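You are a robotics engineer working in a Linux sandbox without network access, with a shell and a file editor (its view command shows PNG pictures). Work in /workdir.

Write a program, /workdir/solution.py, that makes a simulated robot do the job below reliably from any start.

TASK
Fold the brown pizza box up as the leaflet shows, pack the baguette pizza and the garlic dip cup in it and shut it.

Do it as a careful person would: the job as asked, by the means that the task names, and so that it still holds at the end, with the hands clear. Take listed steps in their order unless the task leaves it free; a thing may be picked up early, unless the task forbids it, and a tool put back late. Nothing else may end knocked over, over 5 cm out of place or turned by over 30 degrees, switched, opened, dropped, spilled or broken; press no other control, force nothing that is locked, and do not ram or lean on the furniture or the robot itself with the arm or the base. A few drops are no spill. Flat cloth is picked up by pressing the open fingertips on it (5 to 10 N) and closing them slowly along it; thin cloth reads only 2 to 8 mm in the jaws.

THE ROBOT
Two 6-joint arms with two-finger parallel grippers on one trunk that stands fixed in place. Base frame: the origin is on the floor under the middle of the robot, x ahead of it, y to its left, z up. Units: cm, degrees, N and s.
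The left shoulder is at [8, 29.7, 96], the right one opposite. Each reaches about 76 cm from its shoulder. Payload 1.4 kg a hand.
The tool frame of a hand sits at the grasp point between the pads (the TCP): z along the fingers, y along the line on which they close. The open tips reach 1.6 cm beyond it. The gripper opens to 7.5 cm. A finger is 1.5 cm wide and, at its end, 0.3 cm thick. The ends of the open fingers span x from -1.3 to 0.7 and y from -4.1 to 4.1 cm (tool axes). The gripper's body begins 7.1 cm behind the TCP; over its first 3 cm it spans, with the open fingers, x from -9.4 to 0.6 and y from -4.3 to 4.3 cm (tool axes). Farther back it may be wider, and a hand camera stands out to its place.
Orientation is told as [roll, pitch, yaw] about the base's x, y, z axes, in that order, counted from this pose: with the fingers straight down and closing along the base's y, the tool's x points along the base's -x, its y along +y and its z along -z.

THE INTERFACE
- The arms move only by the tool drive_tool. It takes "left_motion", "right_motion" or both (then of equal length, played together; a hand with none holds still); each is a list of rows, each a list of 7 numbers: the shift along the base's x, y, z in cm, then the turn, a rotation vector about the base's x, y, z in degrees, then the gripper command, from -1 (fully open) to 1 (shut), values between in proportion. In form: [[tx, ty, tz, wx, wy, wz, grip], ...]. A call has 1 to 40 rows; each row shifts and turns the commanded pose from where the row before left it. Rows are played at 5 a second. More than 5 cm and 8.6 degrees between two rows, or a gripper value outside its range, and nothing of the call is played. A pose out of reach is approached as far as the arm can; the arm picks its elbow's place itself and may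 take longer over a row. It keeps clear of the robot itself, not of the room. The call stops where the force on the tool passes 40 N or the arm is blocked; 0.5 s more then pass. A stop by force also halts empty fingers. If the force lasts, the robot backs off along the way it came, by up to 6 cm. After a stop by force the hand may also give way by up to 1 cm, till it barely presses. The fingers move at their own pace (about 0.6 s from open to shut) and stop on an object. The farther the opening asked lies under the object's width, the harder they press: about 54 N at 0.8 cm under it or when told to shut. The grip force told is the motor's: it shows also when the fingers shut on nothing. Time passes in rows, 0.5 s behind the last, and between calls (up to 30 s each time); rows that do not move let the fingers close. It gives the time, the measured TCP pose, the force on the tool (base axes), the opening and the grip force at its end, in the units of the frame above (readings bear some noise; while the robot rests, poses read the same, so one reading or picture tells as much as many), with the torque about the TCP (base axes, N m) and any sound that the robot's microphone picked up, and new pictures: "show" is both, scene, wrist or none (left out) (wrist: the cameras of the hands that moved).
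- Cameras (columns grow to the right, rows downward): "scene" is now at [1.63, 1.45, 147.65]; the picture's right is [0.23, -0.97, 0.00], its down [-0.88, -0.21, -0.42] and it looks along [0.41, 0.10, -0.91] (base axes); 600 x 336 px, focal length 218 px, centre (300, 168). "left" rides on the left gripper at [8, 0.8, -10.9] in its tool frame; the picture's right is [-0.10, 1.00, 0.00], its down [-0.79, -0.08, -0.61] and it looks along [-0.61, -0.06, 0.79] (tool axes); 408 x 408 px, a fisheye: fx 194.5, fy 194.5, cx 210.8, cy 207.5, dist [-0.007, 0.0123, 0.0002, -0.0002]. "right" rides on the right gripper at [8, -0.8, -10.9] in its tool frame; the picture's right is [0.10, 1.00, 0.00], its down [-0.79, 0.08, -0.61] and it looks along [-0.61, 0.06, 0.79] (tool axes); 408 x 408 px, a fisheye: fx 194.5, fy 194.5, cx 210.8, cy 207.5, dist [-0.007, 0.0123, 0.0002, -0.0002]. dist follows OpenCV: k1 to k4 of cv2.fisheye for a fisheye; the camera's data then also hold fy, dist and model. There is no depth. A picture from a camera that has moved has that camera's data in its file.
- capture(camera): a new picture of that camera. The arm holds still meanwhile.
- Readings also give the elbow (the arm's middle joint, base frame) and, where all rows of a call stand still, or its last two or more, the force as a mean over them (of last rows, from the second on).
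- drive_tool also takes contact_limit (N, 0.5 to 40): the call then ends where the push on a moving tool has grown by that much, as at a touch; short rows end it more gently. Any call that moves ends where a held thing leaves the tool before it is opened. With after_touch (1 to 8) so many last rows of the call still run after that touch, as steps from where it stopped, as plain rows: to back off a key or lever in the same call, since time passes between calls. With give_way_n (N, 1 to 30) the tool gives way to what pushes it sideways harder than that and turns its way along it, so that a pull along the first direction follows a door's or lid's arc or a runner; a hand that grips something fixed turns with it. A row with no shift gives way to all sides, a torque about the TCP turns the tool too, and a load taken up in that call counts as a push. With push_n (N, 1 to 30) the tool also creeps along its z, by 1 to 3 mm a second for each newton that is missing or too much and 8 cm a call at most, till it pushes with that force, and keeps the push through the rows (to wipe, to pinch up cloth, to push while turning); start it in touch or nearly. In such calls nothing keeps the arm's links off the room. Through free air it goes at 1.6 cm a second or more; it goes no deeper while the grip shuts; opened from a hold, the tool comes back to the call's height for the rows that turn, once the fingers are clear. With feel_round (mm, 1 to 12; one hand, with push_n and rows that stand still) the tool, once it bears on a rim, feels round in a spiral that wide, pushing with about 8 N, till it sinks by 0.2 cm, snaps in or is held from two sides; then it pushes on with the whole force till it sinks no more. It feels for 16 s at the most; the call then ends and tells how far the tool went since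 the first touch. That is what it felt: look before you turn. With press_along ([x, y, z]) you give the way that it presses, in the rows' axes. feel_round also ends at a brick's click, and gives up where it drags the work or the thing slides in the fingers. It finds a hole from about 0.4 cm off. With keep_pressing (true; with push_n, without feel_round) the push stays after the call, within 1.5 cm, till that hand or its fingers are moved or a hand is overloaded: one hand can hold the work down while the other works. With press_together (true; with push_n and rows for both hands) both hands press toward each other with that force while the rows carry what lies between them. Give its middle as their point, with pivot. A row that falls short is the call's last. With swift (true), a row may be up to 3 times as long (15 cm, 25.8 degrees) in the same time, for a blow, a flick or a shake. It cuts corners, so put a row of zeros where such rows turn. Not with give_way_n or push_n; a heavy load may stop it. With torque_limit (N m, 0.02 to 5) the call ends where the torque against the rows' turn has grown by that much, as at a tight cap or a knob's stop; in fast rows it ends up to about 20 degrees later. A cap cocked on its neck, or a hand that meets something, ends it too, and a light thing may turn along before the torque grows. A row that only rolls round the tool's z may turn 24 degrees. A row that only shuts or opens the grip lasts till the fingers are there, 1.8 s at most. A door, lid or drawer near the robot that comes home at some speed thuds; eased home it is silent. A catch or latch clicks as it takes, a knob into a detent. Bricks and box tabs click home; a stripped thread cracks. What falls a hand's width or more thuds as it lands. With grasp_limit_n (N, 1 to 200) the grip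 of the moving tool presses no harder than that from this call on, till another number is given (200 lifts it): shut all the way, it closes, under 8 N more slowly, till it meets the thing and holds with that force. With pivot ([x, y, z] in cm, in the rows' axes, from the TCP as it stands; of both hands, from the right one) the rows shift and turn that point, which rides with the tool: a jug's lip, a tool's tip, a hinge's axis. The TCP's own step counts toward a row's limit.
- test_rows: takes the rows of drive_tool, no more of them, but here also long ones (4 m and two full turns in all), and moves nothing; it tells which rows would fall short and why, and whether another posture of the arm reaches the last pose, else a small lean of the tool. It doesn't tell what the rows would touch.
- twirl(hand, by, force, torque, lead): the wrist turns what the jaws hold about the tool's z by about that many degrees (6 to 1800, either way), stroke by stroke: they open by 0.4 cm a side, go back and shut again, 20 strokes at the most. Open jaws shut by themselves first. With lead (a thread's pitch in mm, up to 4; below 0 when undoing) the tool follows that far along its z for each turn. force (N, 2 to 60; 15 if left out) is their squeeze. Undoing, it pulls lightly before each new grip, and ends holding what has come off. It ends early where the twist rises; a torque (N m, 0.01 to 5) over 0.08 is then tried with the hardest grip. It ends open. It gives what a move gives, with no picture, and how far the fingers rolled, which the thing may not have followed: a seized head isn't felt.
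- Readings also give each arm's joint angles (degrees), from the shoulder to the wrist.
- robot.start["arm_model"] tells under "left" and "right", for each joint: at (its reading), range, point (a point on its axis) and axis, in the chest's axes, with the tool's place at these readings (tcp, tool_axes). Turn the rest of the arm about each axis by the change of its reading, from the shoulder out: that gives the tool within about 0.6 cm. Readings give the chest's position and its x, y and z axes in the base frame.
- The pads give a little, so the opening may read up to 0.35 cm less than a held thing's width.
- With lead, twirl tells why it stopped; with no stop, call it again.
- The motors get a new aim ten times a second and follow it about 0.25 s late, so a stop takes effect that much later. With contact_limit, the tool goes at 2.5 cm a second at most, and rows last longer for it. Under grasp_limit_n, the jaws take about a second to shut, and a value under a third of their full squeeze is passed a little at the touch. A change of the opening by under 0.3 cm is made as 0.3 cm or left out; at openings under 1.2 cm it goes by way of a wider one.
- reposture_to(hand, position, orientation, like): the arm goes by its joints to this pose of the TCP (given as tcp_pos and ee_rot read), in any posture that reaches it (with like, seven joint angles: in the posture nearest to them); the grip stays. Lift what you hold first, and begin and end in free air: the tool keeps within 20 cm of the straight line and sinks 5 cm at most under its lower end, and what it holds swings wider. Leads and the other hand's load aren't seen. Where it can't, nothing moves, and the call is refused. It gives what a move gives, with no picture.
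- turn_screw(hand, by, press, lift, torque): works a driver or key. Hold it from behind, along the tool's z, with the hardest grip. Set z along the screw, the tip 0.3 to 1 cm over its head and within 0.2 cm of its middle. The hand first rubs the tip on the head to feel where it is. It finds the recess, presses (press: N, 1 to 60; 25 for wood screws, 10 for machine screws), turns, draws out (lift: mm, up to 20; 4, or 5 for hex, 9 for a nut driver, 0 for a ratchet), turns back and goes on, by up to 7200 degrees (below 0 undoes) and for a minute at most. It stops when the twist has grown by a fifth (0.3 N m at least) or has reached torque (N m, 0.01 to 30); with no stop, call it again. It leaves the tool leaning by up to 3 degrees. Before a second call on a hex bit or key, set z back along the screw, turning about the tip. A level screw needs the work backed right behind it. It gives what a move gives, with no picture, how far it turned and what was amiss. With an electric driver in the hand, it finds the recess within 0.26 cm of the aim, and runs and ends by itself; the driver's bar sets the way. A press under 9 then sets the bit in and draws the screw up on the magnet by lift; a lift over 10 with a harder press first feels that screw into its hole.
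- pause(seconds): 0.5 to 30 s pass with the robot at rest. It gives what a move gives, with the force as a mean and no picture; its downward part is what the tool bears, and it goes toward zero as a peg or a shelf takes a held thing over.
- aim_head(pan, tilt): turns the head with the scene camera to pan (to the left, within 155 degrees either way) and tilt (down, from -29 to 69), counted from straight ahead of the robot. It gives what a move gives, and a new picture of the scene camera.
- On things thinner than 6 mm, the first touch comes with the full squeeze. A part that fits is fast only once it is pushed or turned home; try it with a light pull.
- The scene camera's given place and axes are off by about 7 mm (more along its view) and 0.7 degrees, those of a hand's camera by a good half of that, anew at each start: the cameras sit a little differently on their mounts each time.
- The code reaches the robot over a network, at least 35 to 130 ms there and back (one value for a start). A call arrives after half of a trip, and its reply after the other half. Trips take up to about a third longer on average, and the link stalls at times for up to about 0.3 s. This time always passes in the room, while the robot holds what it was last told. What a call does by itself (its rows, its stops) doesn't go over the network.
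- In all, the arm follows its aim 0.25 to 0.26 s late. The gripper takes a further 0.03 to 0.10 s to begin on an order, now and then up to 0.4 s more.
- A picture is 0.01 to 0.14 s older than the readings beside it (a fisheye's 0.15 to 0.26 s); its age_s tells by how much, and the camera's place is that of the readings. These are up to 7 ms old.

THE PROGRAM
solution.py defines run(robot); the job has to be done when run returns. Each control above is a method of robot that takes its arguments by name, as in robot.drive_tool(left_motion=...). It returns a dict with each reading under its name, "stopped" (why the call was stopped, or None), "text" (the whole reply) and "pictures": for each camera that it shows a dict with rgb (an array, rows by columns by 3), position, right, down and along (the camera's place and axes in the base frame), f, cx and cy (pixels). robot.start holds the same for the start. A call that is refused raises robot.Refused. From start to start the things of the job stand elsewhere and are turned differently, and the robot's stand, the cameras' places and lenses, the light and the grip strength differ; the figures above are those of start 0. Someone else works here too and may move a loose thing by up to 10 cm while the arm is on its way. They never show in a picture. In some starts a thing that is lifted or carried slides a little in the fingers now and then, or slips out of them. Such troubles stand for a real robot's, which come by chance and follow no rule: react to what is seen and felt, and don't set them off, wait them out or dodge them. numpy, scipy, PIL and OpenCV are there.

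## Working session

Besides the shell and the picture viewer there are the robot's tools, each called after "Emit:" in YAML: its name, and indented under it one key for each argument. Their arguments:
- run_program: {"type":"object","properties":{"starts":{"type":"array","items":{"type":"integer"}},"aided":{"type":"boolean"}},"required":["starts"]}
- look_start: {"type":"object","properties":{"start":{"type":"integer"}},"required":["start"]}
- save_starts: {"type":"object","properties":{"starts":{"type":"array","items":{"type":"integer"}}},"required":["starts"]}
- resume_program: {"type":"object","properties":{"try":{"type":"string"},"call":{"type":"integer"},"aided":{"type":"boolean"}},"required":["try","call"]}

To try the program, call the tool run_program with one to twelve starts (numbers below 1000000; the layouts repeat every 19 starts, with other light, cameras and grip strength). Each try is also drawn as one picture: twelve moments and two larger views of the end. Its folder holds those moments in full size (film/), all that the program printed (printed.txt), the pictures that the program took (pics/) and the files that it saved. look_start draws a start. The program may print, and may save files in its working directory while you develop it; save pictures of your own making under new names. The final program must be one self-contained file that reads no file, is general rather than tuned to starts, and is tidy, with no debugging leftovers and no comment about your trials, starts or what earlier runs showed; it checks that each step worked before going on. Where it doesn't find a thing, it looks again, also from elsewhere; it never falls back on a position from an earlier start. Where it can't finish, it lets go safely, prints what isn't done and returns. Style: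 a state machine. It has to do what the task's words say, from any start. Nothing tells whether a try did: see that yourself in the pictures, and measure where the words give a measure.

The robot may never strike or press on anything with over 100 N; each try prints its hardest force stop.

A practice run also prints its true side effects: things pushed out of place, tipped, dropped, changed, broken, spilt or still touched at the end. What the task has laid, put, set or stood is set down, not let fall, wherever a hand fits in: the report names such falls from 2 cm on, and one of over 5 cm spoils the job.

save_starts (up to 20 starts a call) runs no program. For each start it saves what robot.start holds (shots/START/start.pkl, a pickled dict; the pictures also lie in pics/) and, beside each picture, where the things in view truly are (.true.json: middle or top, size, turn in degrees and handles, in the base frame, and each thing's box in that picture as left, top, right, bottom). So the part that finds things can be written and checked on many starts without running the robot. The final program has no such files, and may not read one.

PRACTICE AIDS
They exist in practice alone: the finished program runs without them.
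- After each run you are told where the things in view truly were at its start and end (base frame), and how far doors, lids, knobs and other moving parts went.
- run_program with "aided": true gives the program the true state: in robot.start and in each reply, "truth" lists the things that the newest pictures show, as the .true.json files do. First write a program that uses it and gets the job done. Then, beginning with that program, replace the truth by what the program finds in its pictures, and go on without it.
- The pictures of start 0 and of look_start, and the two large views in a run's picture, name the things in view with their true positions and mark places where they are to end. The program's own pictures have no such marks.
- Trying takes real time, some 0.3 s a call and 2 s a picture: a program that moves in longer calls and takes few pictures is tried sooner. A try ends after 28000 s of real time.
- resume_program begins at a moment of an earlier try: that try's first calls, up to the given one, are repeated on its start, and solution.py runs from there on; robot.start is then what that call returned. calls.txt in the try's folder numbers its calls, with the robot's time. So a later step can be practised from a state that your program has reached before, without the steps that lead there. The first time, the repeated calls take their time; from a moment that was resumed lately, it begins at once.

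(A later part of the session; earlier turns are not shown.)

```bash
cd /workdir && cat /tmp/reach3.py; echo ------; cat /tmp/clear.py; echo -----; cat /tmp/clear2.py; echo ----; cat M mk.sh S; cat mock.py
```

```text
import sys; sys.path.insert(0,'/tmp')
from clear import *
job=at_state('runs/088_start89','pack'); sc=job.scene; sc.clutter=NOTHING; sc.food={}
sc.angles.update({'wing+':0,'wing-':0,'flap':12,'back':32,'lid':8})
A=(40,50,60,70,80,90)
for x,y,yaw in ((40,15,2),(44,16,2),(39,20,12)):
    sc.box=frame(turn(Z,yaw),[x,y,74]); obst=sc.obstacles(LID); print('BOX',x,y,yaw,'   (columns: raised 40..90; groups: turned)')
    for wing in ('wing+','wing-'):
        for slant in (-18,-8,5):
            row=[]
            for turned in (-48,0,30,57,85,108):
                e=lambda a: min(job.mover.ease('left',[WingTurn(sc,wing,108,a,slant).goal(a,(0,0),turned,2.,slant)],obst),1)*10
                row.append(f'{turned}:'+''.join('.' if e(a)<=0 else str(min(int(e(a)),9)) for a in A))
            print(' ',wing,f'{slant:3d}','  '.join(row))
------
import sys; sys.path.insert(0,'/workdir'); sys.path.insert(0,'/tmp')
from off import *
import re
def at_state(d,tag):
    n=[re.search(r'#(\d+)',l)[1] for l in open(d+'/log.txt') if l.startswith('=== '+tag)][0]
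    return state(f'{d}/state_{n}.pkl')
import off
DENSE={n:off._scatter(PANELS[n].outline,.15) for n in LID[1:]}
def finger_gap(P,width,s):
    """signed distance-ish of tool-frame points to finger s"""
    up=TIP-P[:,2]; y=s*P[:,1]-width/2
    return np.max([-up,up-7,P[:,0]-.6,(-.6-.9*up-P[:,0])*cos(42),-y,(y-.3-.28*up)*cos(15.6)],0)-CARD/2
def gaps(sc,goal,opened,**ang):
    back=min(opened-np.clip(opened/5,0,14),90); fr=panel_frames({**sc.angles,'back':back,'lid':opened-back,**ang}); out=[]
    for s in (1,-1):
        g={n:finger_gap(place(inverse(goal.pose)@sc.box@fr[n],DENSE[n]),goal.width,s).min() for n in DENSE}
        out.append(' '.join(f'{n[:5]}={v:.2f}' for n,v in g.items() if v<1.2))
    return f'w{goal.width:.1f} y+[{out[0]}] y-[{out[1]}]'
if __name__=='__main__':
    job=at_state('runs/088_start89','pack'); sc=job.scene; sc.angles.update({'wing+':0,'wing-':0,'flap':12,'back':32,'lid':8})
    for wing,raised in (('wing+',78),('wing-',62)):
        sc.angles[wing]=0
        m=WingTurn(sc,wing,108,raised,-18); print(wing,'TURN')
        for b in (8,4,2,0): print(' around',b,gaps(sc,m.around(b),40))
        for o in (40,55,raised): print(' carry',o,gaps(sc,m.carrying(o),o))
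        for b in (0,30,60,90,108): print(' bend',b,gaps(sc,m.at(raised,b,.5),raised,**{wing:b}))
        for o in (raised,55,40): print(' lower',o,gaps(sc,m.at(o,47,m.LOOSE),o,**{wing:57}))
        for b in (0,2,4,8): print(' out',b,gaps(sc,m.at(40,47,5.5,b),40,**{wing:57}))
        sc.angles[wing]=57
        for slant in (0,-12):
            m=WingSqueeze(sc,wing,152,raised,slant); print(wing,'SQUEEZE',slant)
            for b in (8,4,2,0): print(' around',b,gaps(sc,m.around(b),40))
            for o in (40,55,raised): print(' carry',o,gaps(sc,m.carrying(o),o))
            for b in (57,90,120,152): print(' bend',b,f'{m.across(b)[0]:.0f}',gaps(sc,m.at(raised,b,m.across(b)[1]),raised,**{wing:b}))
            for b in (0,2,4,8): print(' out',b,gaps(sc,m.at(40,82,OPEN,.6,b),40,**{wing:85}))
        sc.angles[wing]=85
-----
import sys; sys.path.insert(0,'/tmp')
from clear import *
job=at_state('runs/088_start89','pack'); sc=job.scene; sc.angles.update({'wing+':0,'wing-':0,'flap':12,'back':32,'lid':8})
for wing,st1,st2 in (('wing+',(40,80),(40,40)),('wing-',(50,60),(60,60))):
    sc.angles[wing]=0
    m=WingTurn(sc,wing,105,st1,-18); print(wing,'TURN')
    for b in (4,0): print(' around',b,gaps(sc,m.around(0,b),40))
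    print(' carry',gaps(sc,m.at(0,m.LOOSE,0),40))
    for b in (0,30,60,90,105): print(' bend',b,gaps(sc,m.at(b),m.lid_at(b),**{wing:b}))
    print(' lower',gaps(sc,m.at(m.rest,m.LOOSE,0),40,**{wing:55}))
    for b in (0,4,8): print(' out',b,gaps(sc,m.around(m.rest,b),40,**{wing:55}))
    sc.angles[wing]=55
    m=WingSqueeze(sc,wing,152,st2,-18); print(wing,'SQUEEZE')
    for b in (6,4,2.7): print(' around',b,gaps(sc,m.around(55,b),40))
    for s in (.5,1): print(' carry',s,gaps(sc,m.at(55,OPEN,s,2.7),40+s*(st2[0]-40)))
    print(' in',gaps(sc,m.at(55),st2[0]))
    for b in (55,75,90,120,140,152): print(' bend',b,f'{m.across(b)[0]:.0f}',gaps(sc,m.at(b,m.across(b)[1]),st2[0],**{wing:b}))
    for b in (2.7,5): print(' out',b,gaps(sc,m.around(m.rest,b),40,**{wing:85}))
    sc.angles[wing]=85
----
#!/bin/sh
export OMP_NUM_THREADS=1 OPENBLAS_NUM_THREADS=1
python3 mock.py $1 0 2 4 6 8 10 12 14 16 18 > /tmp/m0 2>&1 & python3 mock.py $1 1 3 5 7 9 11 13 15 17 > /tmp/m1 2>&1; wait; cat /tmp/m0 /tmp/m1 | cut -c1-260
#!/bin/sh
cat src/*.py devkit.py "$@" > solution.py && python3 -c "import solution"
#!/usr/bin/env python3
import sys,glob,re,os
run=sys.argv[1] if len(sys.argv)>1 else sorted(os.listdir('runs'))[-1][:3]
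for d in sorted(glob.glob(f'runs/{run}_*'),key=lambda s:int(s.split('start')[1])):
    L=open(d+'/log.txt').read().split('\n'); out=[]; sliding=False; n=0; e=0
    for l in L:
        if l.startswith('SLIDE'): sliding=True
        if l.startswith('  slid '): sliding=False
        n+=l.startswith('STROKE'); e+=l.startswith('EAR')
        if l.startswith('==='):
            sliding=False
            if n: out.append(f'{n}s'); n=0
        elif re.match(r'[a-z_]+: ',l) or l.startswith(('CRASH','Not done')): out.append('\n    '+l[:230])
        elif l.startswith('END'): out.append('\n    '+re.sub(r' (side|fear|bear|front|top|inner)\S*','',l))
        elif 'box moved' in l and not sliding:
            v=[abs(float(x)) for x in l.split()[3:]]
            if max(v[:2])>1.5 or v[2]>5: out.append('['+l.strip()+']')
        elif ' ! ' in l and 'heard: click' not in l and 'held thing' not in l: out.append('['+l.strip()[:60]+']')
    print(d[5:],' '.join(out))
# offline smoke test: ideal arm, no pictures.  mock.py until layouts...
import sys
exec(open('off.py').read())
NAMES={'baguette':'baguette pizza','cup':'garlic dip cup'}
xyy=lambda T: f2([T[0,3],T[1,3],atan(T[1,0],T[0,0])],0)
class Mock:
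    class Refused(Exception): pass
    def __init__(s,k):
        s.start=pickle.load(open(f'shots/{k}/start.pkl','rb')); s.r=dict(s.start,stopped=None,text='heard: click, click'); s.t=0; s.n=0; s.P={}
    def aim_head(s,**a): return dict(s.r)
    def pause(s,seconds): s.t+=seconds; return dict(s.r)
    def capture(s,camera): return s.start
    def drive_tool(s,**a):
        s.n+=1
        for h in HANDS:
            rows=a.get(h+'_motion')
            if rows is None: continue
            assert 1<=len(rows)<=40
            T=s.P.get(h,frame(Rotation.from_euler('xyz',s.r[h+'_ee_rot'],degrees=True).as_matrix()@FINGERS_DOWN,s.r[h+'_tcp_pos']))
            for r in rows:
                assert np.linalg.norm(r[:3])<5 and np.linalg.norm(r[3:6])<8.6 and abs(r[6])<=1
                T=frame(Rotation.from_rotvec(r[3:6],degrees=True).as_matrix()@T[:3,:3],T[:3,3]+r[:3])
            s.P[h]=T; s.r[h+'_tcp_pos']=list(T[:3,3]); s.r[h+'_ee_rot']=list(Rotation.from_matrix(T[:3,:3]@FINGERS_DOWN).as_euler('xyz',degrees=True))
            s.r[h+'_gripper_width']=(1-rows[-1][6])*OPEN/2; n=len(rows)
        s.t+=n/5+.7
        return dict(s.r)
real_find=find_food
def trial(k,until):
    global find_food
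    m=Mock(k); job=Job(m); S,sc=job.sight,job.scene; find_food=real_find
    f=glob.glob(f'runs/*_start{k}/shot_0004.pkl')
    if f: S0,sh,d=load(f[-1]); S.state=S0.state.copy(); S._publish()
    else: sh=S.shoot('scene'); S.reconsider(sh,())
    T={t['name']:t for f in glob.glob(f'shots/{k}/pics/*.true.json') for t in json.load(open(f))['things']}
    for n,N in NAMES.items():
        if N in T: sc.food[n]=frame(turn(Z,T[N]['yaw']*(n!='cup')),[*T[N]['centre'][:2],sc.table])
    for n in FOOD:
        p=real_find(S,sh,n,sc.table)
        if p is not None: sc.food[n]=p
    map_bench(S,sh); out=[f'{k}: edge {sc.front_edge} {sc.right_edge}']
    def observe(shot,**a): m.t+=.3; S.doubt=np.diag(np.minimum(np.diag(S.doubt),1)); return True
    S.observe=observe; S.shoot=lambda c: c; S.camera=lambda shot,state=None: frame(np.eye(3),[45,0,140]); job.spot_food=lambda s: None; find_food=lambda s,shot,n,foot,near=None,**k: sc.food.get(n)
    job.recover=None; job.find_box=lambda: job.withdraw(); job.check_held=lambda h,n: None
    def slide(st,f=job.slide): out.append('slide>'+xyy(st)); f(st)
    def carry(n,p,f=job.bring): out.append(n[:3]+' '+xyy(sc.food[n])+f' ({len(p)})'); f(n,p); out[-1]+='>'+xyy(sc.food[n])
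    job.slide,job.bring=slide,carry
    Stroke.anchor=lambda *a: None
    def pw(h,roll,f=job.pinch_wall): f(h,roll); job.body.reading[h+'_gripper_width']=m.r[h+'_gripper_width']=.9; job.body.clicks=-4; out.append(f'roll {roll.u} {roll.roll}')
    job.pinch_wall=pw
    if 'patch_mock' in globals(): patch_mock(job,m,out)
    st='make_room'; t=time.time()
    try:
        for h in HANDS: job.mover.park(h)
        for _ in range(25):
            if st in (until,'done'): break
            st=getattr(job,st)()
    except Setback as e:
        out.append(f'SETBACK in {st}: {e}'); pickle.dump((vars(sc),S.state),open(f'/tmp/fail{k}.pkl','wb'))
    if os.environ.get('DRAW'): draw(job,k)
    print(' | '.join(out),f'[{m.n} calls {m.t:.0f}s cpu {time.time()-t:.0f}s]',flush=True)
import os
ims=[]
def draw(job,k):
    sc=job.scene; im=np.full((280,440,3),255,np.uint8); q=lambda x,y:(int((70-y)*4),int((85-x)*4))
    cv2.line(im,q(sc.front_edge,80),q(sc.front_edge,sc.right_edge),(255,0,0)); cv2.line(im,q(85,sc.right_edge),q(sc.front_edge,sc.right_edge),(255,0,0))
    for b in np.vstack([sc.clutter[sc.clutter[:,2]<sc.table+2],sc.food_balls()]): cv2.circle(im,q(*b[:2]),int(4*b[3]),(0,0,255))
    for p in place(sc.box,sc.box_points()): cv2.circle(im,q(*p[:2]),1,(200,120,0))
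    cv2.putText(im,str(k),(4,16),0,.6,(0,0,0),2); ims.append(im); grid(list(ims),3)
if os.path.exists('mock2.py'): exec(open('mock2.py').read())
for k in sys.argv[2:]: trial(int(k),sys.argv[1])
```

```bash
cd /workdir && grep -v "see " runs/092_start89/log.txt | cut -c1-150 | sed -n 1,120p
```

```text
STROKE #293 t741 from -0 end 30 0.0 0.0 1.0 1.0 inset 0.77 z -0.23 skew -0.2
  felt 1.05
  -> #296 side-=89 bear-=84 fear-=90 inner=100 top=79 front=89 side+=89 bear+=92 fear+=90 flap=7
STROKE #303 t760 from 6 end 33 0.0 0.0 1.0 1.0 inset 2.12 z -0.22 skew -0.3
  #304 box moved 0.1 0.4 0.0
  felt 2.39
  -> #306 flap=10
STROKE #313 t779 from 9 end 37 0.0 0.0 1.0 1.0 inset 2.04 z -0.21 skew -0.1
  felt 2.17
  -> #316 flap=13
PLAN LidLift 39.0 9.0 2.0 {'opened': 0.0, 'flap': 11.0, 'end': 80, 'roll': -28, 'flip': 1}
SLIDE 39.8 15.1 0.8 -> 39.0 9.0 2.0
  slide from 39.8 15.1 0.8 ('left', '0 4', '0.9 -0.5 0.0', '0.0 0.0 -1.0')
  #325 box moved -0.6 -4.9 3.0
  slid 39.5 9.9 3.0
PLAN LidLift 39.5 9.9 3.0 {'opened': 0.0, 'flap': 11.0, 'end': 80, 'roll': -28, 'flip': 1}
   L #334 0 -0 13 0 0 tip -0.2 36.9 6.7 z 0.5 -0.7 -0.5 y -0.0 0.6 -0.8 w 2.11 0.0 F -0 0 1
   L #336 0 -0 13 0 0 tip -0.2 36.7 1.5 z 0.5 -0.7 -0.5 y 0.0 0.6 -0.8 w 2.11 0.1 F -1 -1 2
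   L #337 2 2 14 0 0 tip -0.3 33.5 0.7 z 0.5 -0.8 -0.5 y 0.0 0.5 -0.9 w 2.11 0.7 F 0 0 -0
   L #338 2 4 29 0 0 tip -0.2 33.3 0.7 z 0.5 -0.8 -0.4 y 0.0 0.5 -0.9 w 0.24 23.7 F 0 1 -0
   L #339 49 32 12 0 0 tip -0.2 33.2 0.5 z 0.5 -0.9 -0.2 y 0.0 0.2 -1.0 w 0.24 23.4 F -1 1 -1
   L #340 13 11 13 0 0 tip -0.2 33.4 0.2 z 0.5 -0.9 -0.2 y 0.0 0.2 -1.0 w 0.24 23.2 F -0 -0 1
   L #341 13 11 13 0 0 tip -2.2 36.5 1.2 z 0.5 -0.9 -0.2 y 0.0 0.2 -1.0 w 4.03 0.0 F 0 -1 -0
PLAN LidPush 39.4 9.9 2.5 {'end': 106, 'flip': 1}
   L #350 13 11 13 0 0 tip 0.0 34.5 -2.4 z 0.3 -0.9 -0.2 y 0.0 0.2 -1.0 w 0.07 0.0 F -0 -1 -1
PLAN LidPush 39.0 12.1 2.1 {'end': 106, 'flip': 1}
PLAN LidPush 39.3 10.0 2.7 {'end': 106, 'flip': 1}
   L #361 13 11 13 0 0 tip -0.7 34.7 -2.5 z 0.3 -0.9 -0.2 y -0.0 0.2 -1.0 w 0.07 0.0 F 2 1 -0
   L #364 80 29 13 0 0 tip -0.6 28.1 -0.2 z 0.1 -0.5 0.9 y -0.0 -0.9 -0.5 w 0.07 0.2 F -1 1 0
   L #365 33 12 13 0 0 tip -1.1 32.4 -7.5 z 0.3 -1.0 0.1 y -0.0 -0.1 -1.0 w 0.07 0.1 F -0 -1 1
=== fold_lid at #368 t=927 #368 
PLAN WingTurn 39.4 9.8 2.7 {'opened': 45.0, 'bend': 0.0, 'end': 105, 'steep': [40, 60], 'slant': -18}
   L #374 33 12 13 0 0 tip 10.1 36.9 -0.3 z 0.3 -0.9 -0.0 y -0.0 0.0 -1.0 w 6.0 0.1 F 1 1 -0
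   L #376 33 12 13 0 0 tip 10.1 27.9 -0.3 z 0.3 -0.9 -0.0 y 0.0 0.0 -1.0 w 2.4 0.1 F 0 0 -1
   L #377 33 12 13 0 0 tip 10.1 27.9 -0.2 z 0.3 -0.9 -0.0 y -0.0 0.0 -1.0 w 0.29 2.5 F -1 0 -1
   L #378 40 21 10 100 0 tip 7.4 27.8 1.8 z 0.0 -1.0 -0.0 y 1.0 0.0 0.2 w 0.36 7.2 F 1 1 1
  #379 ! stopped in row 12 (left hand): the held thing left the tool; the commanded pose is now the measured one
   L #379 38 13 10 59 0 tip 8.8 27.9 1.6 z 0.1 -1.0 0.2 y 0.9 0.0 -0.5 w 0.29 2.2 F -1 -1 0
PLAN WingSqueeze 39.3 10.0 2.1 {'opened': 45.0, 'bend': 54.0, 'end': 154, 'steep': [50, 50], 'slant': -18}
   L #392 33 12 10 52 0 tip 8.1 37.2 -0.9 z 0.2 -0.9 -0.3 y -0.8 0.1 -0.6 w 7.49 0.0 F 1 1 0
   L #394 37 13 12 52 0 tip 8.3 28.1 0.5 z 0.2 -0.9 -0.3 y -0.8 0.0 -0.6 w 7.49 0.1 F 1 1 -0
   L #395 37 13 12 51 0 tip 7.9 27.9 -0.0 z 0.2 -1.0 -0.2 y -0.8 -0.0 -0.6 w 6.02 1.3 F 1 -1 -0
  #396 box moved -0.2 0.0 2.0
   L #397 37 14 12 85 0 tip 7.8 27.9 1.2 z 0.3 -0.9 0.0 y 0.0 -0.0 -1.0 w 3.55 26.3 F 2 -1 0
   L #398 34 12 12 52 0 tip 9.1 36.9 0.3 z 0.2 -0.9 -0.3 y -0.6 0.1 -0.8 w 7.46 0.1 F -0 0 0
PLAN WingSqueeze 39.3 9.9 3.7 {'opened': 45.0, 'bend': 52.0, 'end': 154, 'steep': [40, 40], 'slant': -18}
   L #409 34 12 12 52 0 tip 8.8 36.8 -0.7 z 0.2 -1.0 -0.2 y -0.8 0.0 -0.6 w 7.46 0.0 F 0 -0 -0
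   L #411 34 12 12 52 0 tip 8.8 28.1 0.4 z 0.2 -1.0 -0.2 y -0.8 0.0 -0.6 w 7.46 0.0 F 1 0 -1
   L #412 34 12 13 52 0 tip 8.3 27.9 -0.0 z 0.2 -1.0 -0.2 y -0.8 0.0 -0.6 w 6.1 1.5 F 0 -1 -1
   L #414 33 13 11 122 0 tip 7.0 27.9 1.1 z 0.3 -1.0 0.0 y 0.0 -0.0 -1.0 w 3.12 26.0 F -1 -2 0
   L #415 34 12 11 71 0 tip 8.9 37.0 0.8 z 0.2 -1.0 -0.2 y -0.6 0.0 -0.8 w 7.49 0.0 F -1 -2 0
PLAN WingSqueeze 39.3 9.9 4.6 {'opened': 46.0, 'bend': 71.0, 'end': 168, 'steep': [40, 40], 'slant': -18}
   L #424 34 12 11 71 0 tip 8.5 37.1 0.6 z 0.2 -1.0 -0.2 y -0.7 0.0 -0.7 w 7.49 0.1 F 1 1 1
   L #426 34 12 11 71 0 tip 8.4 28.0 1.2 z 0.2 -1.0 -0.2 y -0.7 0.0 -0.7 w 7.49 0.2 F 1 1 0
  #427 ! stopped in row 5 (left hand): the held thing left the tool; the commanded pose is now the measured one
   L #427 34 13 12 75 0 tip 7.9 27.8 0.6 z 0.2 -1.0 -0.2 y -0.6 0.0 -0.8 w 5.33 1.2 F 0 0 1
  #429 ! stopped in row 20 (left hand): the held thing left the tool; the commanded pose is now the measured one
   L #429 35 11 11 171 0 tip 6.0 28.1 -0.2 z 0.3 -1.0 -0.0 y -0.0 0.0 -1.0 w 0.7 3.8 F -1 0 -1
   L #431 34 11 11 98 0 tip 7.9 37.3 1.6 z 0.3 -0.9 -0.2 y -0.5 0.0 -0.9 w 7.46 0.1 F -1 -0 -1
PLAN WingTurn 39.0 13.0 2.0 {'opened': 46.0, 'bend': -0.0, 'end': 105, 'steep': [60, 60], 'slant': -18}
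SLIDE 39.3 9.8 5.5 -> 39.0 13.0 2.0
  slide from 39.3 9.8 5.5 ('left', '0 4', '0.9 -0.5 0.0', '0.0 0.0 -1.0')
  #442 box moved -0.3 2.7 -3.0
  slid 39.0 12.4 2.7
PLAN WingTurn 39.0 12.4 2.7 {'opened': 43.0, 'bend': -0.0, 'end': 105, 'steep': [60, 60], 'slant': -18}
   L #451 31 11 11 98 0 tip -11.8 36.8 -0.2 z 0.4 -0.9 -0.3 y -0.0 0.3 -0.9 w 6.0 0.0 F 0 1 -0
   L #453 43 14 11 98 0 tip -11.6 27.6 1.0 z 0.4 -0.9 -0.1 y -0.0 0.1 -1.0 w 2.33 0.5 F -1 1 0
   L #454 45 15 11 98 -0 tip -11.6 27.5 0.1 z 0.4 -0.9 -0.0 y -0.0 0.0 -1.0 w 0.29 1.5 F 1 0 -0
   L #455 41 18 10 98 100 tip -9.2 27.5 1.8 z -0.2 -0.7 -0.7 y -1.0 0.0 0.3 w 0.38 4.4 F 0 2 3
   L #456 32 12 10 98 53 tip -9.7 36.3 0.1 z 0.3 -0.8 -0.6 y -0.8 0.2 -0.6 w 6.0 0.0 F -1 -0 0
PLAN WingSqueeze 38.9 12.3 3.7 {'opened': 44.0, 'bend': 52.0, 'end': 154, 'steep': [70, 70], 'slant': -18}
   L #465 32 12 10 98 53 tip -9.6 37.6 -2.0 z 0.2 -1.0 -0.1 y 0.8 0.3 -0.5 w 7.49 0.1 F 0 -0 1
   L #467 52 18 13 98 53 tip -9.3 27.6 0.8 z 0.2 -0.9 0.3 y 0.8 0.0 -0.6 w 7.49 0.0 F -0 1 0
   L #468 52 18 17 98 54 tip -9.3 27.3 0.4 z 0.2 -0.9 0.3 y 0.8 -0.0 -0.6 w 6.07 1.6 F -0 -1 0
   L #470 48 23 15 98 100 tip -8.7 27.2 1.7 z 0.4 -0.9 0.0 y -0.0 -0.0 -1.0 w 3.58 26.8 F -2 -0 0
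   L #471 32 12 15 98 52 tip -9.5 37.1 -0.5 z 0.3 -0.9 -0.2 y 0.6 0.4 -0.7 w 7.49 0.1 F -0 -1 0
PLAN WingSqueeze 38.9 12.3 3.4 {'opened': 44.0, 'bend': 54.0, 'end': 168, 'steep': [70, 70], 'slant': -18}
   L #480 32 12 15 98 52 tip -9.7 37.5 -1.6 z 0.3 -1.0 -0.1 y 0.8 0.3 -0.6 w 7.49 0.0 F 0 1 0
   L #482 52 18 15 98 52 tip -9.4 27.5 1.1 z 0.3 -0.9 0.3 y 0.8 0.0 -0.6 w 7.49 0.1 F 0 1 -0
  #483 ! stopped in row 5 (left hand): the held thing left the tool; the commanded pose is now the measured one
   L #483 52 18 16 98 51 tip -9.6 27.2 0.6 z 0.2 -0.9 0.3 y 0.8 -0.0 -0.6 w 5.83 0.5 F 1 -1 1
   L #486 49 22 15 98 103 tip -9.0 27.1 1.7 z 0.4 -0.9 0.0 y -0.0 -0.1 -1.0 w 3.55 26.4 F -2 -2 -0
   L #487 32 12 15 98 60 tip -9.7 37.3 -0.3 z 0.4 -0.9 -0.2 y 0.5 0.4 -0.8 w 7.46 0.1 F -0 -2 -1
PLAN WingSqueeze 38.9 12.3 2.5 {'opened': 44.0, 'bend': 60.0, 'end': 168, 'steep': [70, 70], 'slant': -18}
   L #497 32 12 15 98 60 tip -9.7 37.5 -1.6 z 0.3 -1.0 -0.1 y 0.8 0.3 -0.6 w 7.46 0.2 F -0 -1 0
   L #499 52 18 15 98 60 tip -9.5 27.6 1.3 z 0.3 -0.9 0.3 y 0.7 0.0 -0.7 w 7.46 0.5 F 1 1 1
   L #500 52 18 16 98 61 tip -9.3 27.3 0.7 z 0.3 -0.9 0.3 y 0.7 -0.0 -0.7 w 5.9 4.4 F -0 -1 0
  #501 ! stopped in row 27 (left hand): the held thing left the tool; the commanded pose is now the measured one
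   L #501 53 18 13 98 172 tip -7.3 27.4 0.3 z 0.4 -0.9 -0.0 y 0.0 0.0 -1.0 w 0.6 54.8 F 1 -0 -1
   L #503 34 12 13 98 99 tip -9.4 37.1 -1.4 z 0.4 -0.9 -0.2 y 0.5 0.3 -0.8 w 7.49 0.0 F 0 -1 -0
PLAN FlapTurn 39.0 12.4 2.6 {'opened': 46.0, 'flap': 12.0, 'end': 122, 'roll': -15, 'flip': 1}
  #512 box moved -0.3 -0.4 0.0
   L #513 33 12 13 97 99 tip -2.4 38.7 1.9 z 0.3 -0.9 -0.2 y -0.0 0.2 -1.0 w 5.14 0.1 F -0 0 1
   L #515 33 12 13 97 99 tip -0.8 33.1 0.7 z 0.3 -0.9 -0.2 y -0.0 0.2 -1.0 w 5.14 0.1 F -0 -0 1
   L #516 34 12 12 97 99 tip -0.8 32.9 -0.0 z 0.3 -0.9 -0.2 y -0.0 0.2 -1.0 w 0.24 28.8 F 0 0 1
   L #517 32 14 120 97 99 tip -1.0 31.4 0.7 z 0.2 0.5 -0.8 y -0.0 0.9 0.5 w 0.24 28.8 F -2 1 1
   L #518 33 12 63 97 99 tip -2.6 34.5 6.5 z 0.2 -0.4 -0.9 y -0.0 0.9 -0.4 w 4.99 0.1 F -0 0 -0
=== pack at #522 t=1377 #522 
```

```bash
cd /workdir && cat mock2.py; cat off.py | head -40; cat /tmp/reach4.py; cat src/l_layout.py
```

```text
def patch_mock(job,m,out):
    def expect(spread,f=job.sight.expect,**a):
        if len(a)==1 and list(a)[0][1:4]=='ear': a={k:80 for k in a}; f(1,**{'side'+list(a)[0][-1]:80})
        f(spread,**a)
    job.sight.expect=expect
    Stroke.gain=lambda s: (6 if s.end<100 and s.bend>70 else max(.6*(s.end-11)-s.bend,0))/.8
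    Roll.turned=lambda s,t,w: setattr(s,'o',getattr(s,'o',38)+22) or s.o
    def hold(option,f=job.hold):
        try: return f(option)
        except Setback as e:
            if 'slipped' in str(e): return True
            raise
    job.hold=hold
import glob,sys,time,json,pickle
exec(''.join(open(f).read() for f in sorted(glob.glob('src/*.py'))))
f2=lambda a,n=2: ' '.join(f'{x:.{n}f}' for x in np.ravel(a))
class R:
    start=pickle.load(open('shots/0/start.pkl','rb'))
def load(f,when='after'):
    d=pickle.load(open(f,'rb')); b=Body(R); sc=Scene(); S=Sight(b,sc); S.mounts=d['mounts']
    S.state,S.doubt,S.postures=d['before']; sc.food=d['food']
    if when=='after': S.state=d['after']
    S._publish(); return S,Shot(View(d['camera'],d['pic']),*d['rest']),d
def grid(ims,cols,name='view/a.png'):
    H=max(i.shape[0] for i in ims);W=max(i.shape[1] for i in ims)
    ims=[np.pad(np.uint8(i),((0,H-i.shape[0]+2),(0,W-i.shape[1]+2),(0,0))) for i in ims]
    while len(ims)%cols: ims.append(ims[0]*0)
    cv2.imwrite(name,np.vstack([np.hstack(ims[i:i+cols]) for i in range(0,len(ims),cols)])[...,::-1])
def overlay(S,sh,d,state=None,scale=2.2,half=110,at=None):
    state=S.state if state is None else state
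    panel,_,outer,px,nm=S._edges(sh,state); im=d['pic']['rgb']; im=np.clip(im*(215/np.percentile(im,90)),0,255).astype(np.uint8)
    c=np.int32(sh.view.project(S.camera(sh,state),place(S._box(state),at))) if at is not None else np.array([210,125])
    c=np.clip(c,half,np.array(im.shape[1::-1])-half); o=c-half
    im=cv2.resize(im[o[1]:o[1]+2*half,o[0]:o[0]+2*half],None,fx=scale,fy=scale,interpolation=cv2.INTER_CUBIC)
    for p,k in zip(px,outer): cv2.circle(im,tuple(np.int32((p-o+.5)*scale)),1,(0,0,255) if k else (255,0,0),-1)
    return np.ascontiguousarray(im[::-1,::-1]) if sh.view.camera!='scene' else im
def with_truth(S,d):
    x=S.state.copy()
    for n,a in d['ang'].items(): x[4+HINGES.index(n)]=a
    return x
def state(f):
    import builtins; builtins.CLASSES=globals()
    n,ang,T,tag,job=pickle.load(open(f,'rb')); job.body.reading=R.start; vars(job.scene).setdefault('packed',set(getattr(job,'packed',()))); return job
def why(job,hand,goals,obstacles):
    arm=job.body.arms[hand]; out=[]
    for g in goals:
        free=arm.command(g.pose); loaded=free if g.force is None else arm.command(g.pose,g.force,g.at); q=joints_of(hand,g.pose)
        hp,ap=arm_balls(hand,q,g.width); B=np.vstack([hp,ap]); bulky=B[B[:,3]>1]
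        out.append(f'[L{min(leeway(free),leeway(loaded)):.0f} b{abs(loaded-free).max():.0f} o{gap(B,obstacles):.1f} t{(bulky[:,2]-bulky[:,3]).min()-job.scene.table:.1f}]')
    return ' '.join(out)
def failed(k):
    job=Job(R); v,x=pickle.load(open(f'/tmp/fail{k}.pkl','rb')); job.sight.state=x; job.sight._publish(); vars(job.scene).update(v); return job
import sys; sys.path.insert(0,'/tmp')
from clear import *
job=at_state('runs/088_start89','pack'); sc=job.scene; sc.clutter=NOTHING; sc.food={}
sc.angles.update({'wing+':0,'wing-':0,'flap':12,'back':32,'lid':8})
A=(30,40,50,60,70,80,90,100)
def pose(side,flip,a,turned,slant):
    slope=0 if flip>0 else 42
    leading=np.array([.6*flip-2*sin(slope),0,TIP-2*cos(slope)])
    ray,tilt=np.array([side*cos(turned),0,sin(turned)]),slope+slant
    z,x=-cos(tilt)*Y-sin(tilt)*ray,flip*(sin(tilt)*Y-cos(tilt)*ray)
    R=turn(X,a)@np.array([x,cross(z,x),z]).T
    return sc.box@frame(R,[side*8.58,*lid_point(a,16,1)]-R@leading)
for x,y,yaw in ((40,13,2),(45,13,2)):
    sc.box=frame(turn(Z,yaw),[x,y,74]); obst=sc.obstacles(LID); print('BOX',x,y,yaw,'   (columns: raised 30..100; groups: turned)')
    for side in (1,-1):
      for flip in (1,-1):
        for slant in (-18,0,12,25,45,70):
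            row=[]
            for turned in (0,30,52,80,105,120,135,150):
                E=[min(job.mover.ease('left',[Goal(pose(side,flip,a,turned,slant),1.)],obst),1)*10 for a in A]
                row.append(f'{turned}:'+''.join('.' if e<=0 else str(min(int(e),9)) for e in E))
            if re.search(r':\.*\d',' '.join(row)): print(f' {side:2d} f{flip:2d} {slant:3d}',' '.join(row))


# ---------------------------------------------------------------- sharing out the table

class Layout:
    """Finds places for the box, and for the loose food that is in the way there."""
    # Rectangles in the box's frame as (half width, from v, to v)
    BLANK = [(13.6, -15, 14.4), (9.3, -19.1, 35.6), (12.2, 14, 31.5)]
    WORK = [(15.5, -9, 31), (14, -16.5, 0), (9.5, -20, 37), (6.5, -28, 0)]
    BOX, BOX_WORK = [(9.6, -10, 35.6), (12.2, 14, 31.5)], [(11, -12, 37), (14, 14, 31), (5, -19, 0)]

    def __init__(self, scene):
        self.scene, self.loose = scene, scene.loose()
        self.own, self.work = (self.BLANK, self.WORK) if scene.angles['front'] < 70 else (self.BOX, self.BOX_WORK)
        self.low = scene.clutter[scene.clutter[:, 2] < scene.table + 2]

    @cached_property
    def spots(self):
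        return {name: self._spots(name) for name in self.loose}

    @staticmethod
    def outside(rectangles, box, points):
        """Seen from above, how far the points are outside the rectangles."""
        u, v = np.moveaxis((points[..., :2] - box[:2, 3]) @ box[:2, :2], -1, 0)
        offs = [(abs(u) - half, np.maximum(v0 - v, v - v1)) for half, v0, v1 in rectangles]
        return np.min([np.hypot(np.maximum(a, 0), np.maximum(b, 0)) + np.minimum(np.maximum(a, b), 0) for a, b in offs], 0)

    @staticmethod
    def spine(name, pose):
        """Points along a food's middle; it reaches half its width beyond them."""
        half = (FOOD[name].length - FOOD[name].width) / 2
        return place(pose, np.outer(np.linspace(-half, half, 5), X))[:, :2]

    def _spots(self, name):
        """Poses on the free table, with their spines and their margins to the edges and the clutter."""
        scene, radius = self.scene, FOOD[name].width / 2
        grid = np.mgrid[28:67:1.5, scene.right_edge + radius + .8:14:1.2, 0:180:30 if name == 'baguette' else 180]
        poses = np.array([frame(turn(Z, yaw), [x, y, scene.table]) for x, y, yaw in grid.reshape(3, -1).T])
        spines = np.array([self.spine(name, pose) for pose in poses])
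        from_clutter = cdist(spines.reshape(-1, 2), self.low[:, :2]).min(1, initial=99).reshape(-1, 5) - 4
        margins = np.minimum((spines - [scene.front_edge + .5, scene.right_edge]).min(2) + .5, from_clutter).min(1) - radius
        return poses[margins > 1], spines[margins > 1], margins[margins > 1]

    def _leeway(self, name, spines, station):
        """How far a food is from the work at the station and from the box's way there."""
        ways = [self.outside(self.own, between(self.scene.box, station, t), spines) for t in (.33, .67)]
        return np.min([self.outside(self.work, station, spines), *ways], 0).min(-1) - FOOD[name].width / 2

    def _places(self, name, station, others):
        """Poses for a food, the cheapest first, that keep off the spines of the others."""
        poses, spines, margins = self.spots[name]
        margins = np.minimum(margins, self._leeway(name, spines, station) + .2)
        margins = np.minimum(margins, self.outside(self.own, self.scene.box, spines).min(1) - 2.9)
        for spine in others:
            margins = np.minimum(margins, np.linalg.norm(spines[:, :, None] - spine, axis=-1).min((1, 2)) - 6.8)
        costs = (np.linalg.norm(poses[:, :2, 3] - self.scene.food[name][:2, 3], axis=1) / 60
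                 + np.maximum(poses[:, 0, 3] - 55, 0) / 25 + np.maximum(2.5 - margins, 0) / 5)
        return [(poses[k], costs[k]) for k in np.argsort(costs) if margins[k] > .7]

    def nearer(self, name):
        """Free places within easy reach for a food, each with its cost."""
        poses, spines, margins = self.spots[name]
        margins = np.minimum(margins, self.outside(self.own, self.scene.box, spines).min(1) - 5)
        for each in self.loose:
            spine = self.spine(each, self.scene.food[each])
            margins = np.minimum(margins, np.linalg.norm(spines[:, :, None] - spine, axis=-1).min((1, 2)) - 6.8 * (each != name))
        costs = abs(poses[:, 0, 3] - 42) / 15 + np.linalg.norm(poses[:, :2, 3] - self.scene.food[name][:2, 3], axis=1) / 60
        return [(poses[k], costs[k]) for k in np.argsort(costs) if margins[k] > 1.2]

    def in_the_way(self, station, slack=0.):
        return [name for name in self.loose if self._leeway(name, self.spine(name, self.scene.food[name]), station) < -slack]

    def borne(self, station):
        """How far the spots at which the fingers pin the card lie within the table's edges."""
        return self.scene.within_edges(place(station, [(-7.8, -9, 0), (-7.8, 7, 0), (-7, 23.5, 0), (0, self.own[1][1] - 1.5, 0)]))

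    def clearing(self, station):
        """The cost of clearing a station, and the moves for it: each a food with the places that it may go to."""
        now = {name: self.spine(name, self.scene.food[name]) for name in self.loose}
        in_the_way = self.in_the_way(station)
        if not in_the_way:
            return 0, []
        plans = [(np.inf, [])]
        for order in [in_the_way[:1]] * (len(in_the_way) == 1) + [self.loose, self.loose[::-1]] * (len(self.loose) > 1):
            ends, moves = {name: now[name] for name in self.loose if name not in order}, {}
            for name in sorted(order):  # the long baguette has the first choice
                earlier = [now[n] for n in order[order.index(name) + 1:]]
                moves[name] = self._places(name, station, [*ends.values(), *earlier])
                if not moves[name]:
                    break
                ends[name] = self.spine(name, moves[name][0][0])
            else:
                plans.append((sum(1 + moves[name][0][1] for name in order), [(name, moves[name]) for name in order]))
        return min(plans, key=lambda plan: plan[0])

    def stations(self, near, count=180):
        """Places for the box that the table bears and that can be cleared, the best first."""
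        scene, found = self.scene, []
        for x, y, yaw in np.mgrid[34:50:1., 5:22:2., -6:20:4.].reshape(3, -1).T:
            pose = frame(turn(Z, yaw), [x, y, scene.table])
            if self.borne(pose) > 1:
                cramped = max(2 - self.outside(self.work, pose, self.low).min(initial=99), 0)
                found.append((np.linalg.norm(([x, y, yaw] - near) * [1, .5, .35]) + 3 * cramped, pose))
        found = sorted(found, key=lambda pair: pair[0])[:count]
        found = [(cost + self.clearing(pose)[0], pose) for cost, pose in found]
        return [pose for cost, pose in sorted(found, key=lambda pair: pair[0]) if cost < np.inf]
```

```bash
cd /workdir && time ./M done
```

```text
0: edge 24.0 -17.5 | slide>40 15 2 | bag 42 -3 174 (273)>56 -7 -150 | roll -5 -15 | slide>41 13 2 | slide>41 11 2 | slide>42 9 -2 | bag 56 -7 -150 (16)>41 10 -140 | cup 61 14 0 (1)>46 5 -5 [351 calls 1328s cpu 25s]
2: edge 19.5 -18.5 | slide>40 15 2 | bag 30 -2 141 (2)>28 -10 120 | slide>40 17 2 | roll -5 -15 | slide>40 13 6 | slide>43 17 -2 | slide>43 11 -2 | bag 28 -10 120 (16)>44 12 136 | cup 58 -12 0 (1)>39 7 1 [359 calls 1391s cpu 45s]
4: edge 24.0 -12.5 | slide>40 15 2 | bag 40 -2 18 (13)>56 -9 0 | slide>40 19 -2 | slide>39 21 6 | roll -5 -15 | slide>40 15 6 | bag 56 -9 0 (16)>39 16 48 | cup 59 -0 0 (1)>44 11 3 [347 calls 1306s cpu 24s]
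6: edge 25.0 -17.0 | slide>40 17 2 | bag 37 -10 50 (3)>54 -6 60 | slide>41 19 -2 | roll -5 -15 | slide>41 15 2 | slide>43 17 -2 | slide>43 13 2 | bag 54 -6 60 (16)>42 14 50 | cup 61 -10 0 (1)>48 10 5 [359 calls 1411s cpu 31s]
8: edge 24.0 -31.0 | slide>40 15 2 | slide>40 13 2 | roll -5 -15 | slide>44 11 10 | slide>45 11 2 | bag 55 -25 12 (16)>44 12 44 | cup 60 -8 0 (1)>49 7 29 [346 calls 1364s cpu 35s]
10: edge 20.0 -25.0 | slide>40 15 2 | slide>41 17 6 | roll -5 -22 | slide>42 17 -2 | slide>42 13 2 | bag 29 -17 166 (16)>41 12 -40 | cup 46 -22 0 (1)>46 18 5 [344 calls 1341s cpu 26s]
12: edge 35.0 -16.5 | slide>45 15 2 | bag 47 -7 20 (40)>61 -8 30 | roll -5 -22 | slide>47 13 10 | bag 61 -8 30 (16)>46 14 58 | cup 66 3 0 (1)>52 10 -17 [340 calls 1358s cpu 18s]
14: edge 29.5 -26.5 | slide>40 17 2 | slide>40 15 -2 | slide>41 17 -2 | roll -5 -15 | slide>43 7 6 | slide>45 9 2 | bag 43 -18 150 (16)>45 7 157 | cup 60 -13 0 (3)>49 14 -1 [347 calls 1338s cpu 32s]
16: edge 20.0 -17.0 | slide>40 15 2 | cup 53 -1 0 (29)>30 -11 0 | bag 49 -10 20 (179)>56 -8 30 | slide>40 13 2 | roll -5 -15 | bag 56 -8 30 (16)>39 14 50 | cup 30 -11 0 (1)>45 10 5 [343 calls 1268s cpu 20s]
18: edge 34.5 -22.5 | slide>44 17 2 | slide>46 17 2 | slide>46 17 -2 | roll -5 -22 | slide>45 11 -2 | slide>44 9 2 | bag 60 -16 26 (16)>43 10 48 | cup 42 -15 0 (1)>49 5 3 [348 calls 1353s cpu 24s]
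1: edge 31.5 -21.0 | slide>41 15 2 | bag 42 -14 46 (100)>42 -18 0 | slide>43 15 6 | roll -5 -22 | slide>43 11 6 | slide>44 7 2 | bag 42 -18 0 (16)>43 8 44 | cup 69 -14 0 (1)>48 3 29 [345 calls 1285s cpu 23s]
3: edge 20.0 -22.5 | slide>40 17 2 | roll -5 -15 | slide>42 19 -2 | slide>42 13 2 | bag 30 -16 4 (16)>41 14 50 | cup 62 -15 0 (1)>47 10 5 [339 calls 1334s cpu 28s]
5: edge 30.5 -18.0 | slide>40 15 2 | bag 44 -9 141 (18)>56 -13 180 | slide>42 17 2 | roll -5 -15 | slide>41 13 2 | bag 56 -13 180 (16)>40 14 -130 | cup 65 -6 0 (1)>46 10 35 [345 calls 1314s cpu 20s]
7: edge 19.0 -16.5 | slide>40 17 2 | bag 38 -2 4 (107)>28 -8 -60 | slide>40 19 2 | roll -5 -15 | slide>41 15 6 | slide>42 17 -2 | slide>42 13 2 | bag 28 -8 -60 (16)>43 14 -40 | cup 39 -14 0 (1)>38 9 5 [359 calls 1412s cpu 32s]
9: edge 24.0 -22.0 | slide>40 15 2 | bag 39 -13 162 (58)>38 -17 180 | roll -5 -15 | slide>40 11 6 | slide>42 5 -2 | bag 38 -17 180 (16)>41 5 130 | cup 61 -10 0 (1)>46 9 -5 [344 calls 1280s cpu 41s]
11: edge 24.0 -22.5 | slide>40 15 2 | bag 39 -14 106 (360)>38 -18 180 | roll -5 -15 | slide>43 15 -2 | slide>43 13 2 | bag 38 -18 180 (16)>42 14 -130 | cup 64 -0 0 (1)>48 10 35 [345 calls 1328s cpu 33s]
13: edge 31.0 -22.5 | slide>41 15 2 | bag 40 -16 110 (72)>42 -18 180 | slide>42 17 6 | roll -5 -22 | slide>45 17 2 | slide>44 13 2 | bag 42 -18 180 (16)>43 14 -130 | cup 64 -11 0 (1)>49 10 35 [349 calls 1333s cpu 24s]
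15: edge 23.0 -17.0 | slide>39 15 2 | bag 29 -8 39 (21)>56 -12 0 | cup 46 -5 0 (18)>28 -10 0 | slide>37 15 2 | slide>38 19 10 | roll -5 -15 | slide>40 13 10 | slide>42 11 -2 | bag 56 -12 0 (16)>41 12 40 | cup 28 -10 0 (1)>46 7 -5 [366 calls 1385s cpu 56s]
17: edge 23.0 -23.0 | slide>40 15 2 | bag 34 -10 176 (74)>34 -18 180 | slide>38 15 2 | slide>37 13 2 | slide>37 13 6 | slide>38 17 6 | slide>39 15 6 | roll -3 -22 | slide>41 17 -6 | slide>40 13 -2 | bag 34 -18 180 (16)>40 11 -157 | cup 60 -12 0 (3)>36 18 -29 [
real	5m7.993s
user	9m46.702s
sys	0m0.537s
```

```bash
cd /workdir && export OMP_NUM_THREADS=1 && python3 /tmp/reach4.py
```

```text
BOX 40 13 2    (columns: raised 30..100; groups: turned)
  1 f 1 -18 0:99999999 30:.9999999 52:..999999 80:...79999 105:....0664 120:......1. 135:........ 150:........
  1 f 1   0 0:...243.. 30:...454.. 52:..26762. 80:..59996. 105:...29993 120:.....495 135:.......5 150:........
  1 f 1  12 0:........ 30:........ 52:........ 80:.48985.. 105:..089991 120:....2998 135:......28 150:........
  1 f 1  25 0:........ 30:........ 52:........ 80:48984... 105:.069999. 120:...16999 135:......49 150:........
  1 f 1  45 0:........ 30:........ 52:........ 80:9984.... 105:4999995. 120:.0379999 135:.....269 150:........
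  1 f 1  70 0:........ 30:........ 52:........ 80:994..... 105:999998.. 120:7899999. 135:0......3 150:........
  1 f-1 -18 0:........ 30:........ 52:........ 80:279861.. 105:9999997. 120:99999997 135:99999999 150:99999999
  1 f-1   0 0:........ 30:........ 52:........ 80:8985.... 105:9999994. 120:99999998 135:99999999 150:99999999
  1 f-1  12 0:........ 30:........ 52:........ 80:9971.... 105:999999.. 120:99999995 135:99999999 150:99999999
  1 f-1  25 0:........ 30:........ 52:........ 80:994..... 105:999997.. 120:9999999. 135:99999999 150:99999999
  1 f-1  45 0:........ 30:........ 52:........ 80:97...... 105:99994... 120:999997.. 135:9999996. 150:99999992
  1 f-1  70 0:........ 30:........ 52:........ 80:9....... 105:999..... 120:9993.... 135:9991.... 150:0.......
 -1 f 1 -18 0:........ 30:........ 52:......59 80:....1999 105:...99999 120:..999999 135:.6999999 150:27999999
 -1 f 1   0 0:3....... 30:.......6 52:.....399 80:...19999 105:..999999 120:.8999999 135:18999999 150:18999999
 -1 f 1  12 0:2....... 30:......19 52:.....999 80:...99999 105:.6999997 120:69999995 135:38999994 150:05999983
 -1 f 1  25 0:........ 30:......79 52:....7999 80:..799995 105:3999995. 120:9999972. 135:4789740. 150:.14542..
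 -1 f 1  45 0:........ 30:.....696 52:...89999 80:.999996. 105:999992.. 120:99973... 135:4431.... 150:........
 -1 f 1  70 0:........ 30:....298. 52:.5999990 80:999994.. 105:9998.... 120:995..... 135:30...... 150:........
 -1 f-1 -18 0:..999999 30:99999999 52:99999999 80:9999996. 105:99999... 120:99990... 135:5781.... 150:032.....
 -1 f-1   0 0:...30799 30:09999999 52:99999998 80:999996.. 105:99990... 120:9993.... 135:443..... 150:........
 -1 f-1  12 0:.....686 30:.299999. 52:9999999. 80:99999... 105:9996.... 120:997..... 135:31...... 150:........
 -1 f-1  25 0:........ 30:...01... 52:999999.. 80:9999.... 105:999..... 120:993..... 135:1....... 150:........
 -1 f-1  45 0:........ 30:....050. 52:35996... 80:999..... 105:99...... 120:94...... 135:........ 150:........
 -1 f-1  70 0:........ 30:........ 52:.16..... 80:92...... 105:6....... 120:2....... 135:........ 150:........
BOX 45 13 2    (columns: raised 30..100; groups: turned)
  1 f 1 -18 0:39999999 30:.6999999 52:..599999 80:....575. 105:........ 120:........ 135:........ 150:........
  1 f 1   0 0:........ 30:........ 52:........ 80:...01... 105:...364.. 120:.....43. 135:........ 150:........
  1 f 1  12 0:........ 30:........ 52:........ 80:........ 105:..18980. 120:....2790 135:......06 150:........
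  1 f 1  25 0:........ 30:........ 52:........ 80:........ 105:.279990. 120:...16994 135:......27 150:........
  1 f 1  45 0:........ 30:........ 52:........ 80:........ 105:699999.. 120:.1379998 135:......27 150:........
  1 f 1  70 0:........ 30:........ 52:........ 80:4....... 105:999993.. 120:7899999. 135:1....... 150:........
  1 f-1 -18 0:........ 30:........ 52:........ 80:........ 105:799997.. 120:9999999. 135:99999999 150:99999999
  1 f-1   0 0:........ 30:........ 52:........ 80:........ 105:999998.. 120:99999993 135:99999999 150:99999999
  1 f-1  12 0:........ 30:........ 52:........ 80:........ 105:999997.. 120:99999993 135:99999999 150:99999999
  1 f-1  25 0:........ 30:........ 52:........ 80:1....... 105:999993.. 120:9999999. 135:99999999 150:99999999
  1 f-1  45 0:........ 30:........ 52:........ 80:2....... 105:99999... 120:9999970. 135:9999999. 150:99999997
  1 f-1  70 0:........ 30:........ 52:........ 80:........ 105:999..... 120:9995.... 135:9996.... 150:83......
 -1 f 1 -18 0:........ 30:........ 52:......29 80:....3999 105:..199999 120:.0999999 135:.7999999 150:29999999
 -1 f 1   0 0:........ 30:.......1 52:.....199 80:...49999 105:.2999999 120:.7999999 135:.7999999 150:.6999999
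 -1 f 1  12 0:........ 30:.......4 52:.....799 80:..099999 105:.9999994 120:39999981 135:.5999960 150:.168984.
 -1 f 1  25 0:........ 30:......08 52:....4999 80:..999994 105:7999993. 120:699984.. 135:.24530.. 150:...0....
 -1 f 1  45 0:........ 30:......49 52:...59999 80:3999995. 105:99997... 120:9973.... 135:........ 150:........
 -1 f 1  70 0:........ 30:.......7 52:15999993 80:999994.. 105:9995.... 120:950..... 135:........ 150:........
 -1 f-1 -18 0:79999999 30:99999999 52:99999999 80:9999999. 105:999990.. 120:7999.... 135:1460.... 150:..0.....
 -1 f-1   0 0:.1699999 30:99999999 52:99999999 80:999999.. 105:99992... 120:8973.... 135:........ 150:........
 -1 f-1  12 0:01379999 30:99999999 52:99999997 80:999991.. 105:9996.... 120:973..... 135:........ 150:........
 -1 f-1  25 0:.4113599 30:99999999 52:9999999. 80:99994... 105:999..... 120:84...... 135:........ 150:........
 -1 f-1  45 0:.......0 30:...0376. 52:999991.. 80:9991.... 105:99...... 120:6....... 135:........ 150:........
 -1 f-1  70 0:........ 30:........ 52:689..... 80:97...... 105:7....... 120:........ 135:........ 150:........
```

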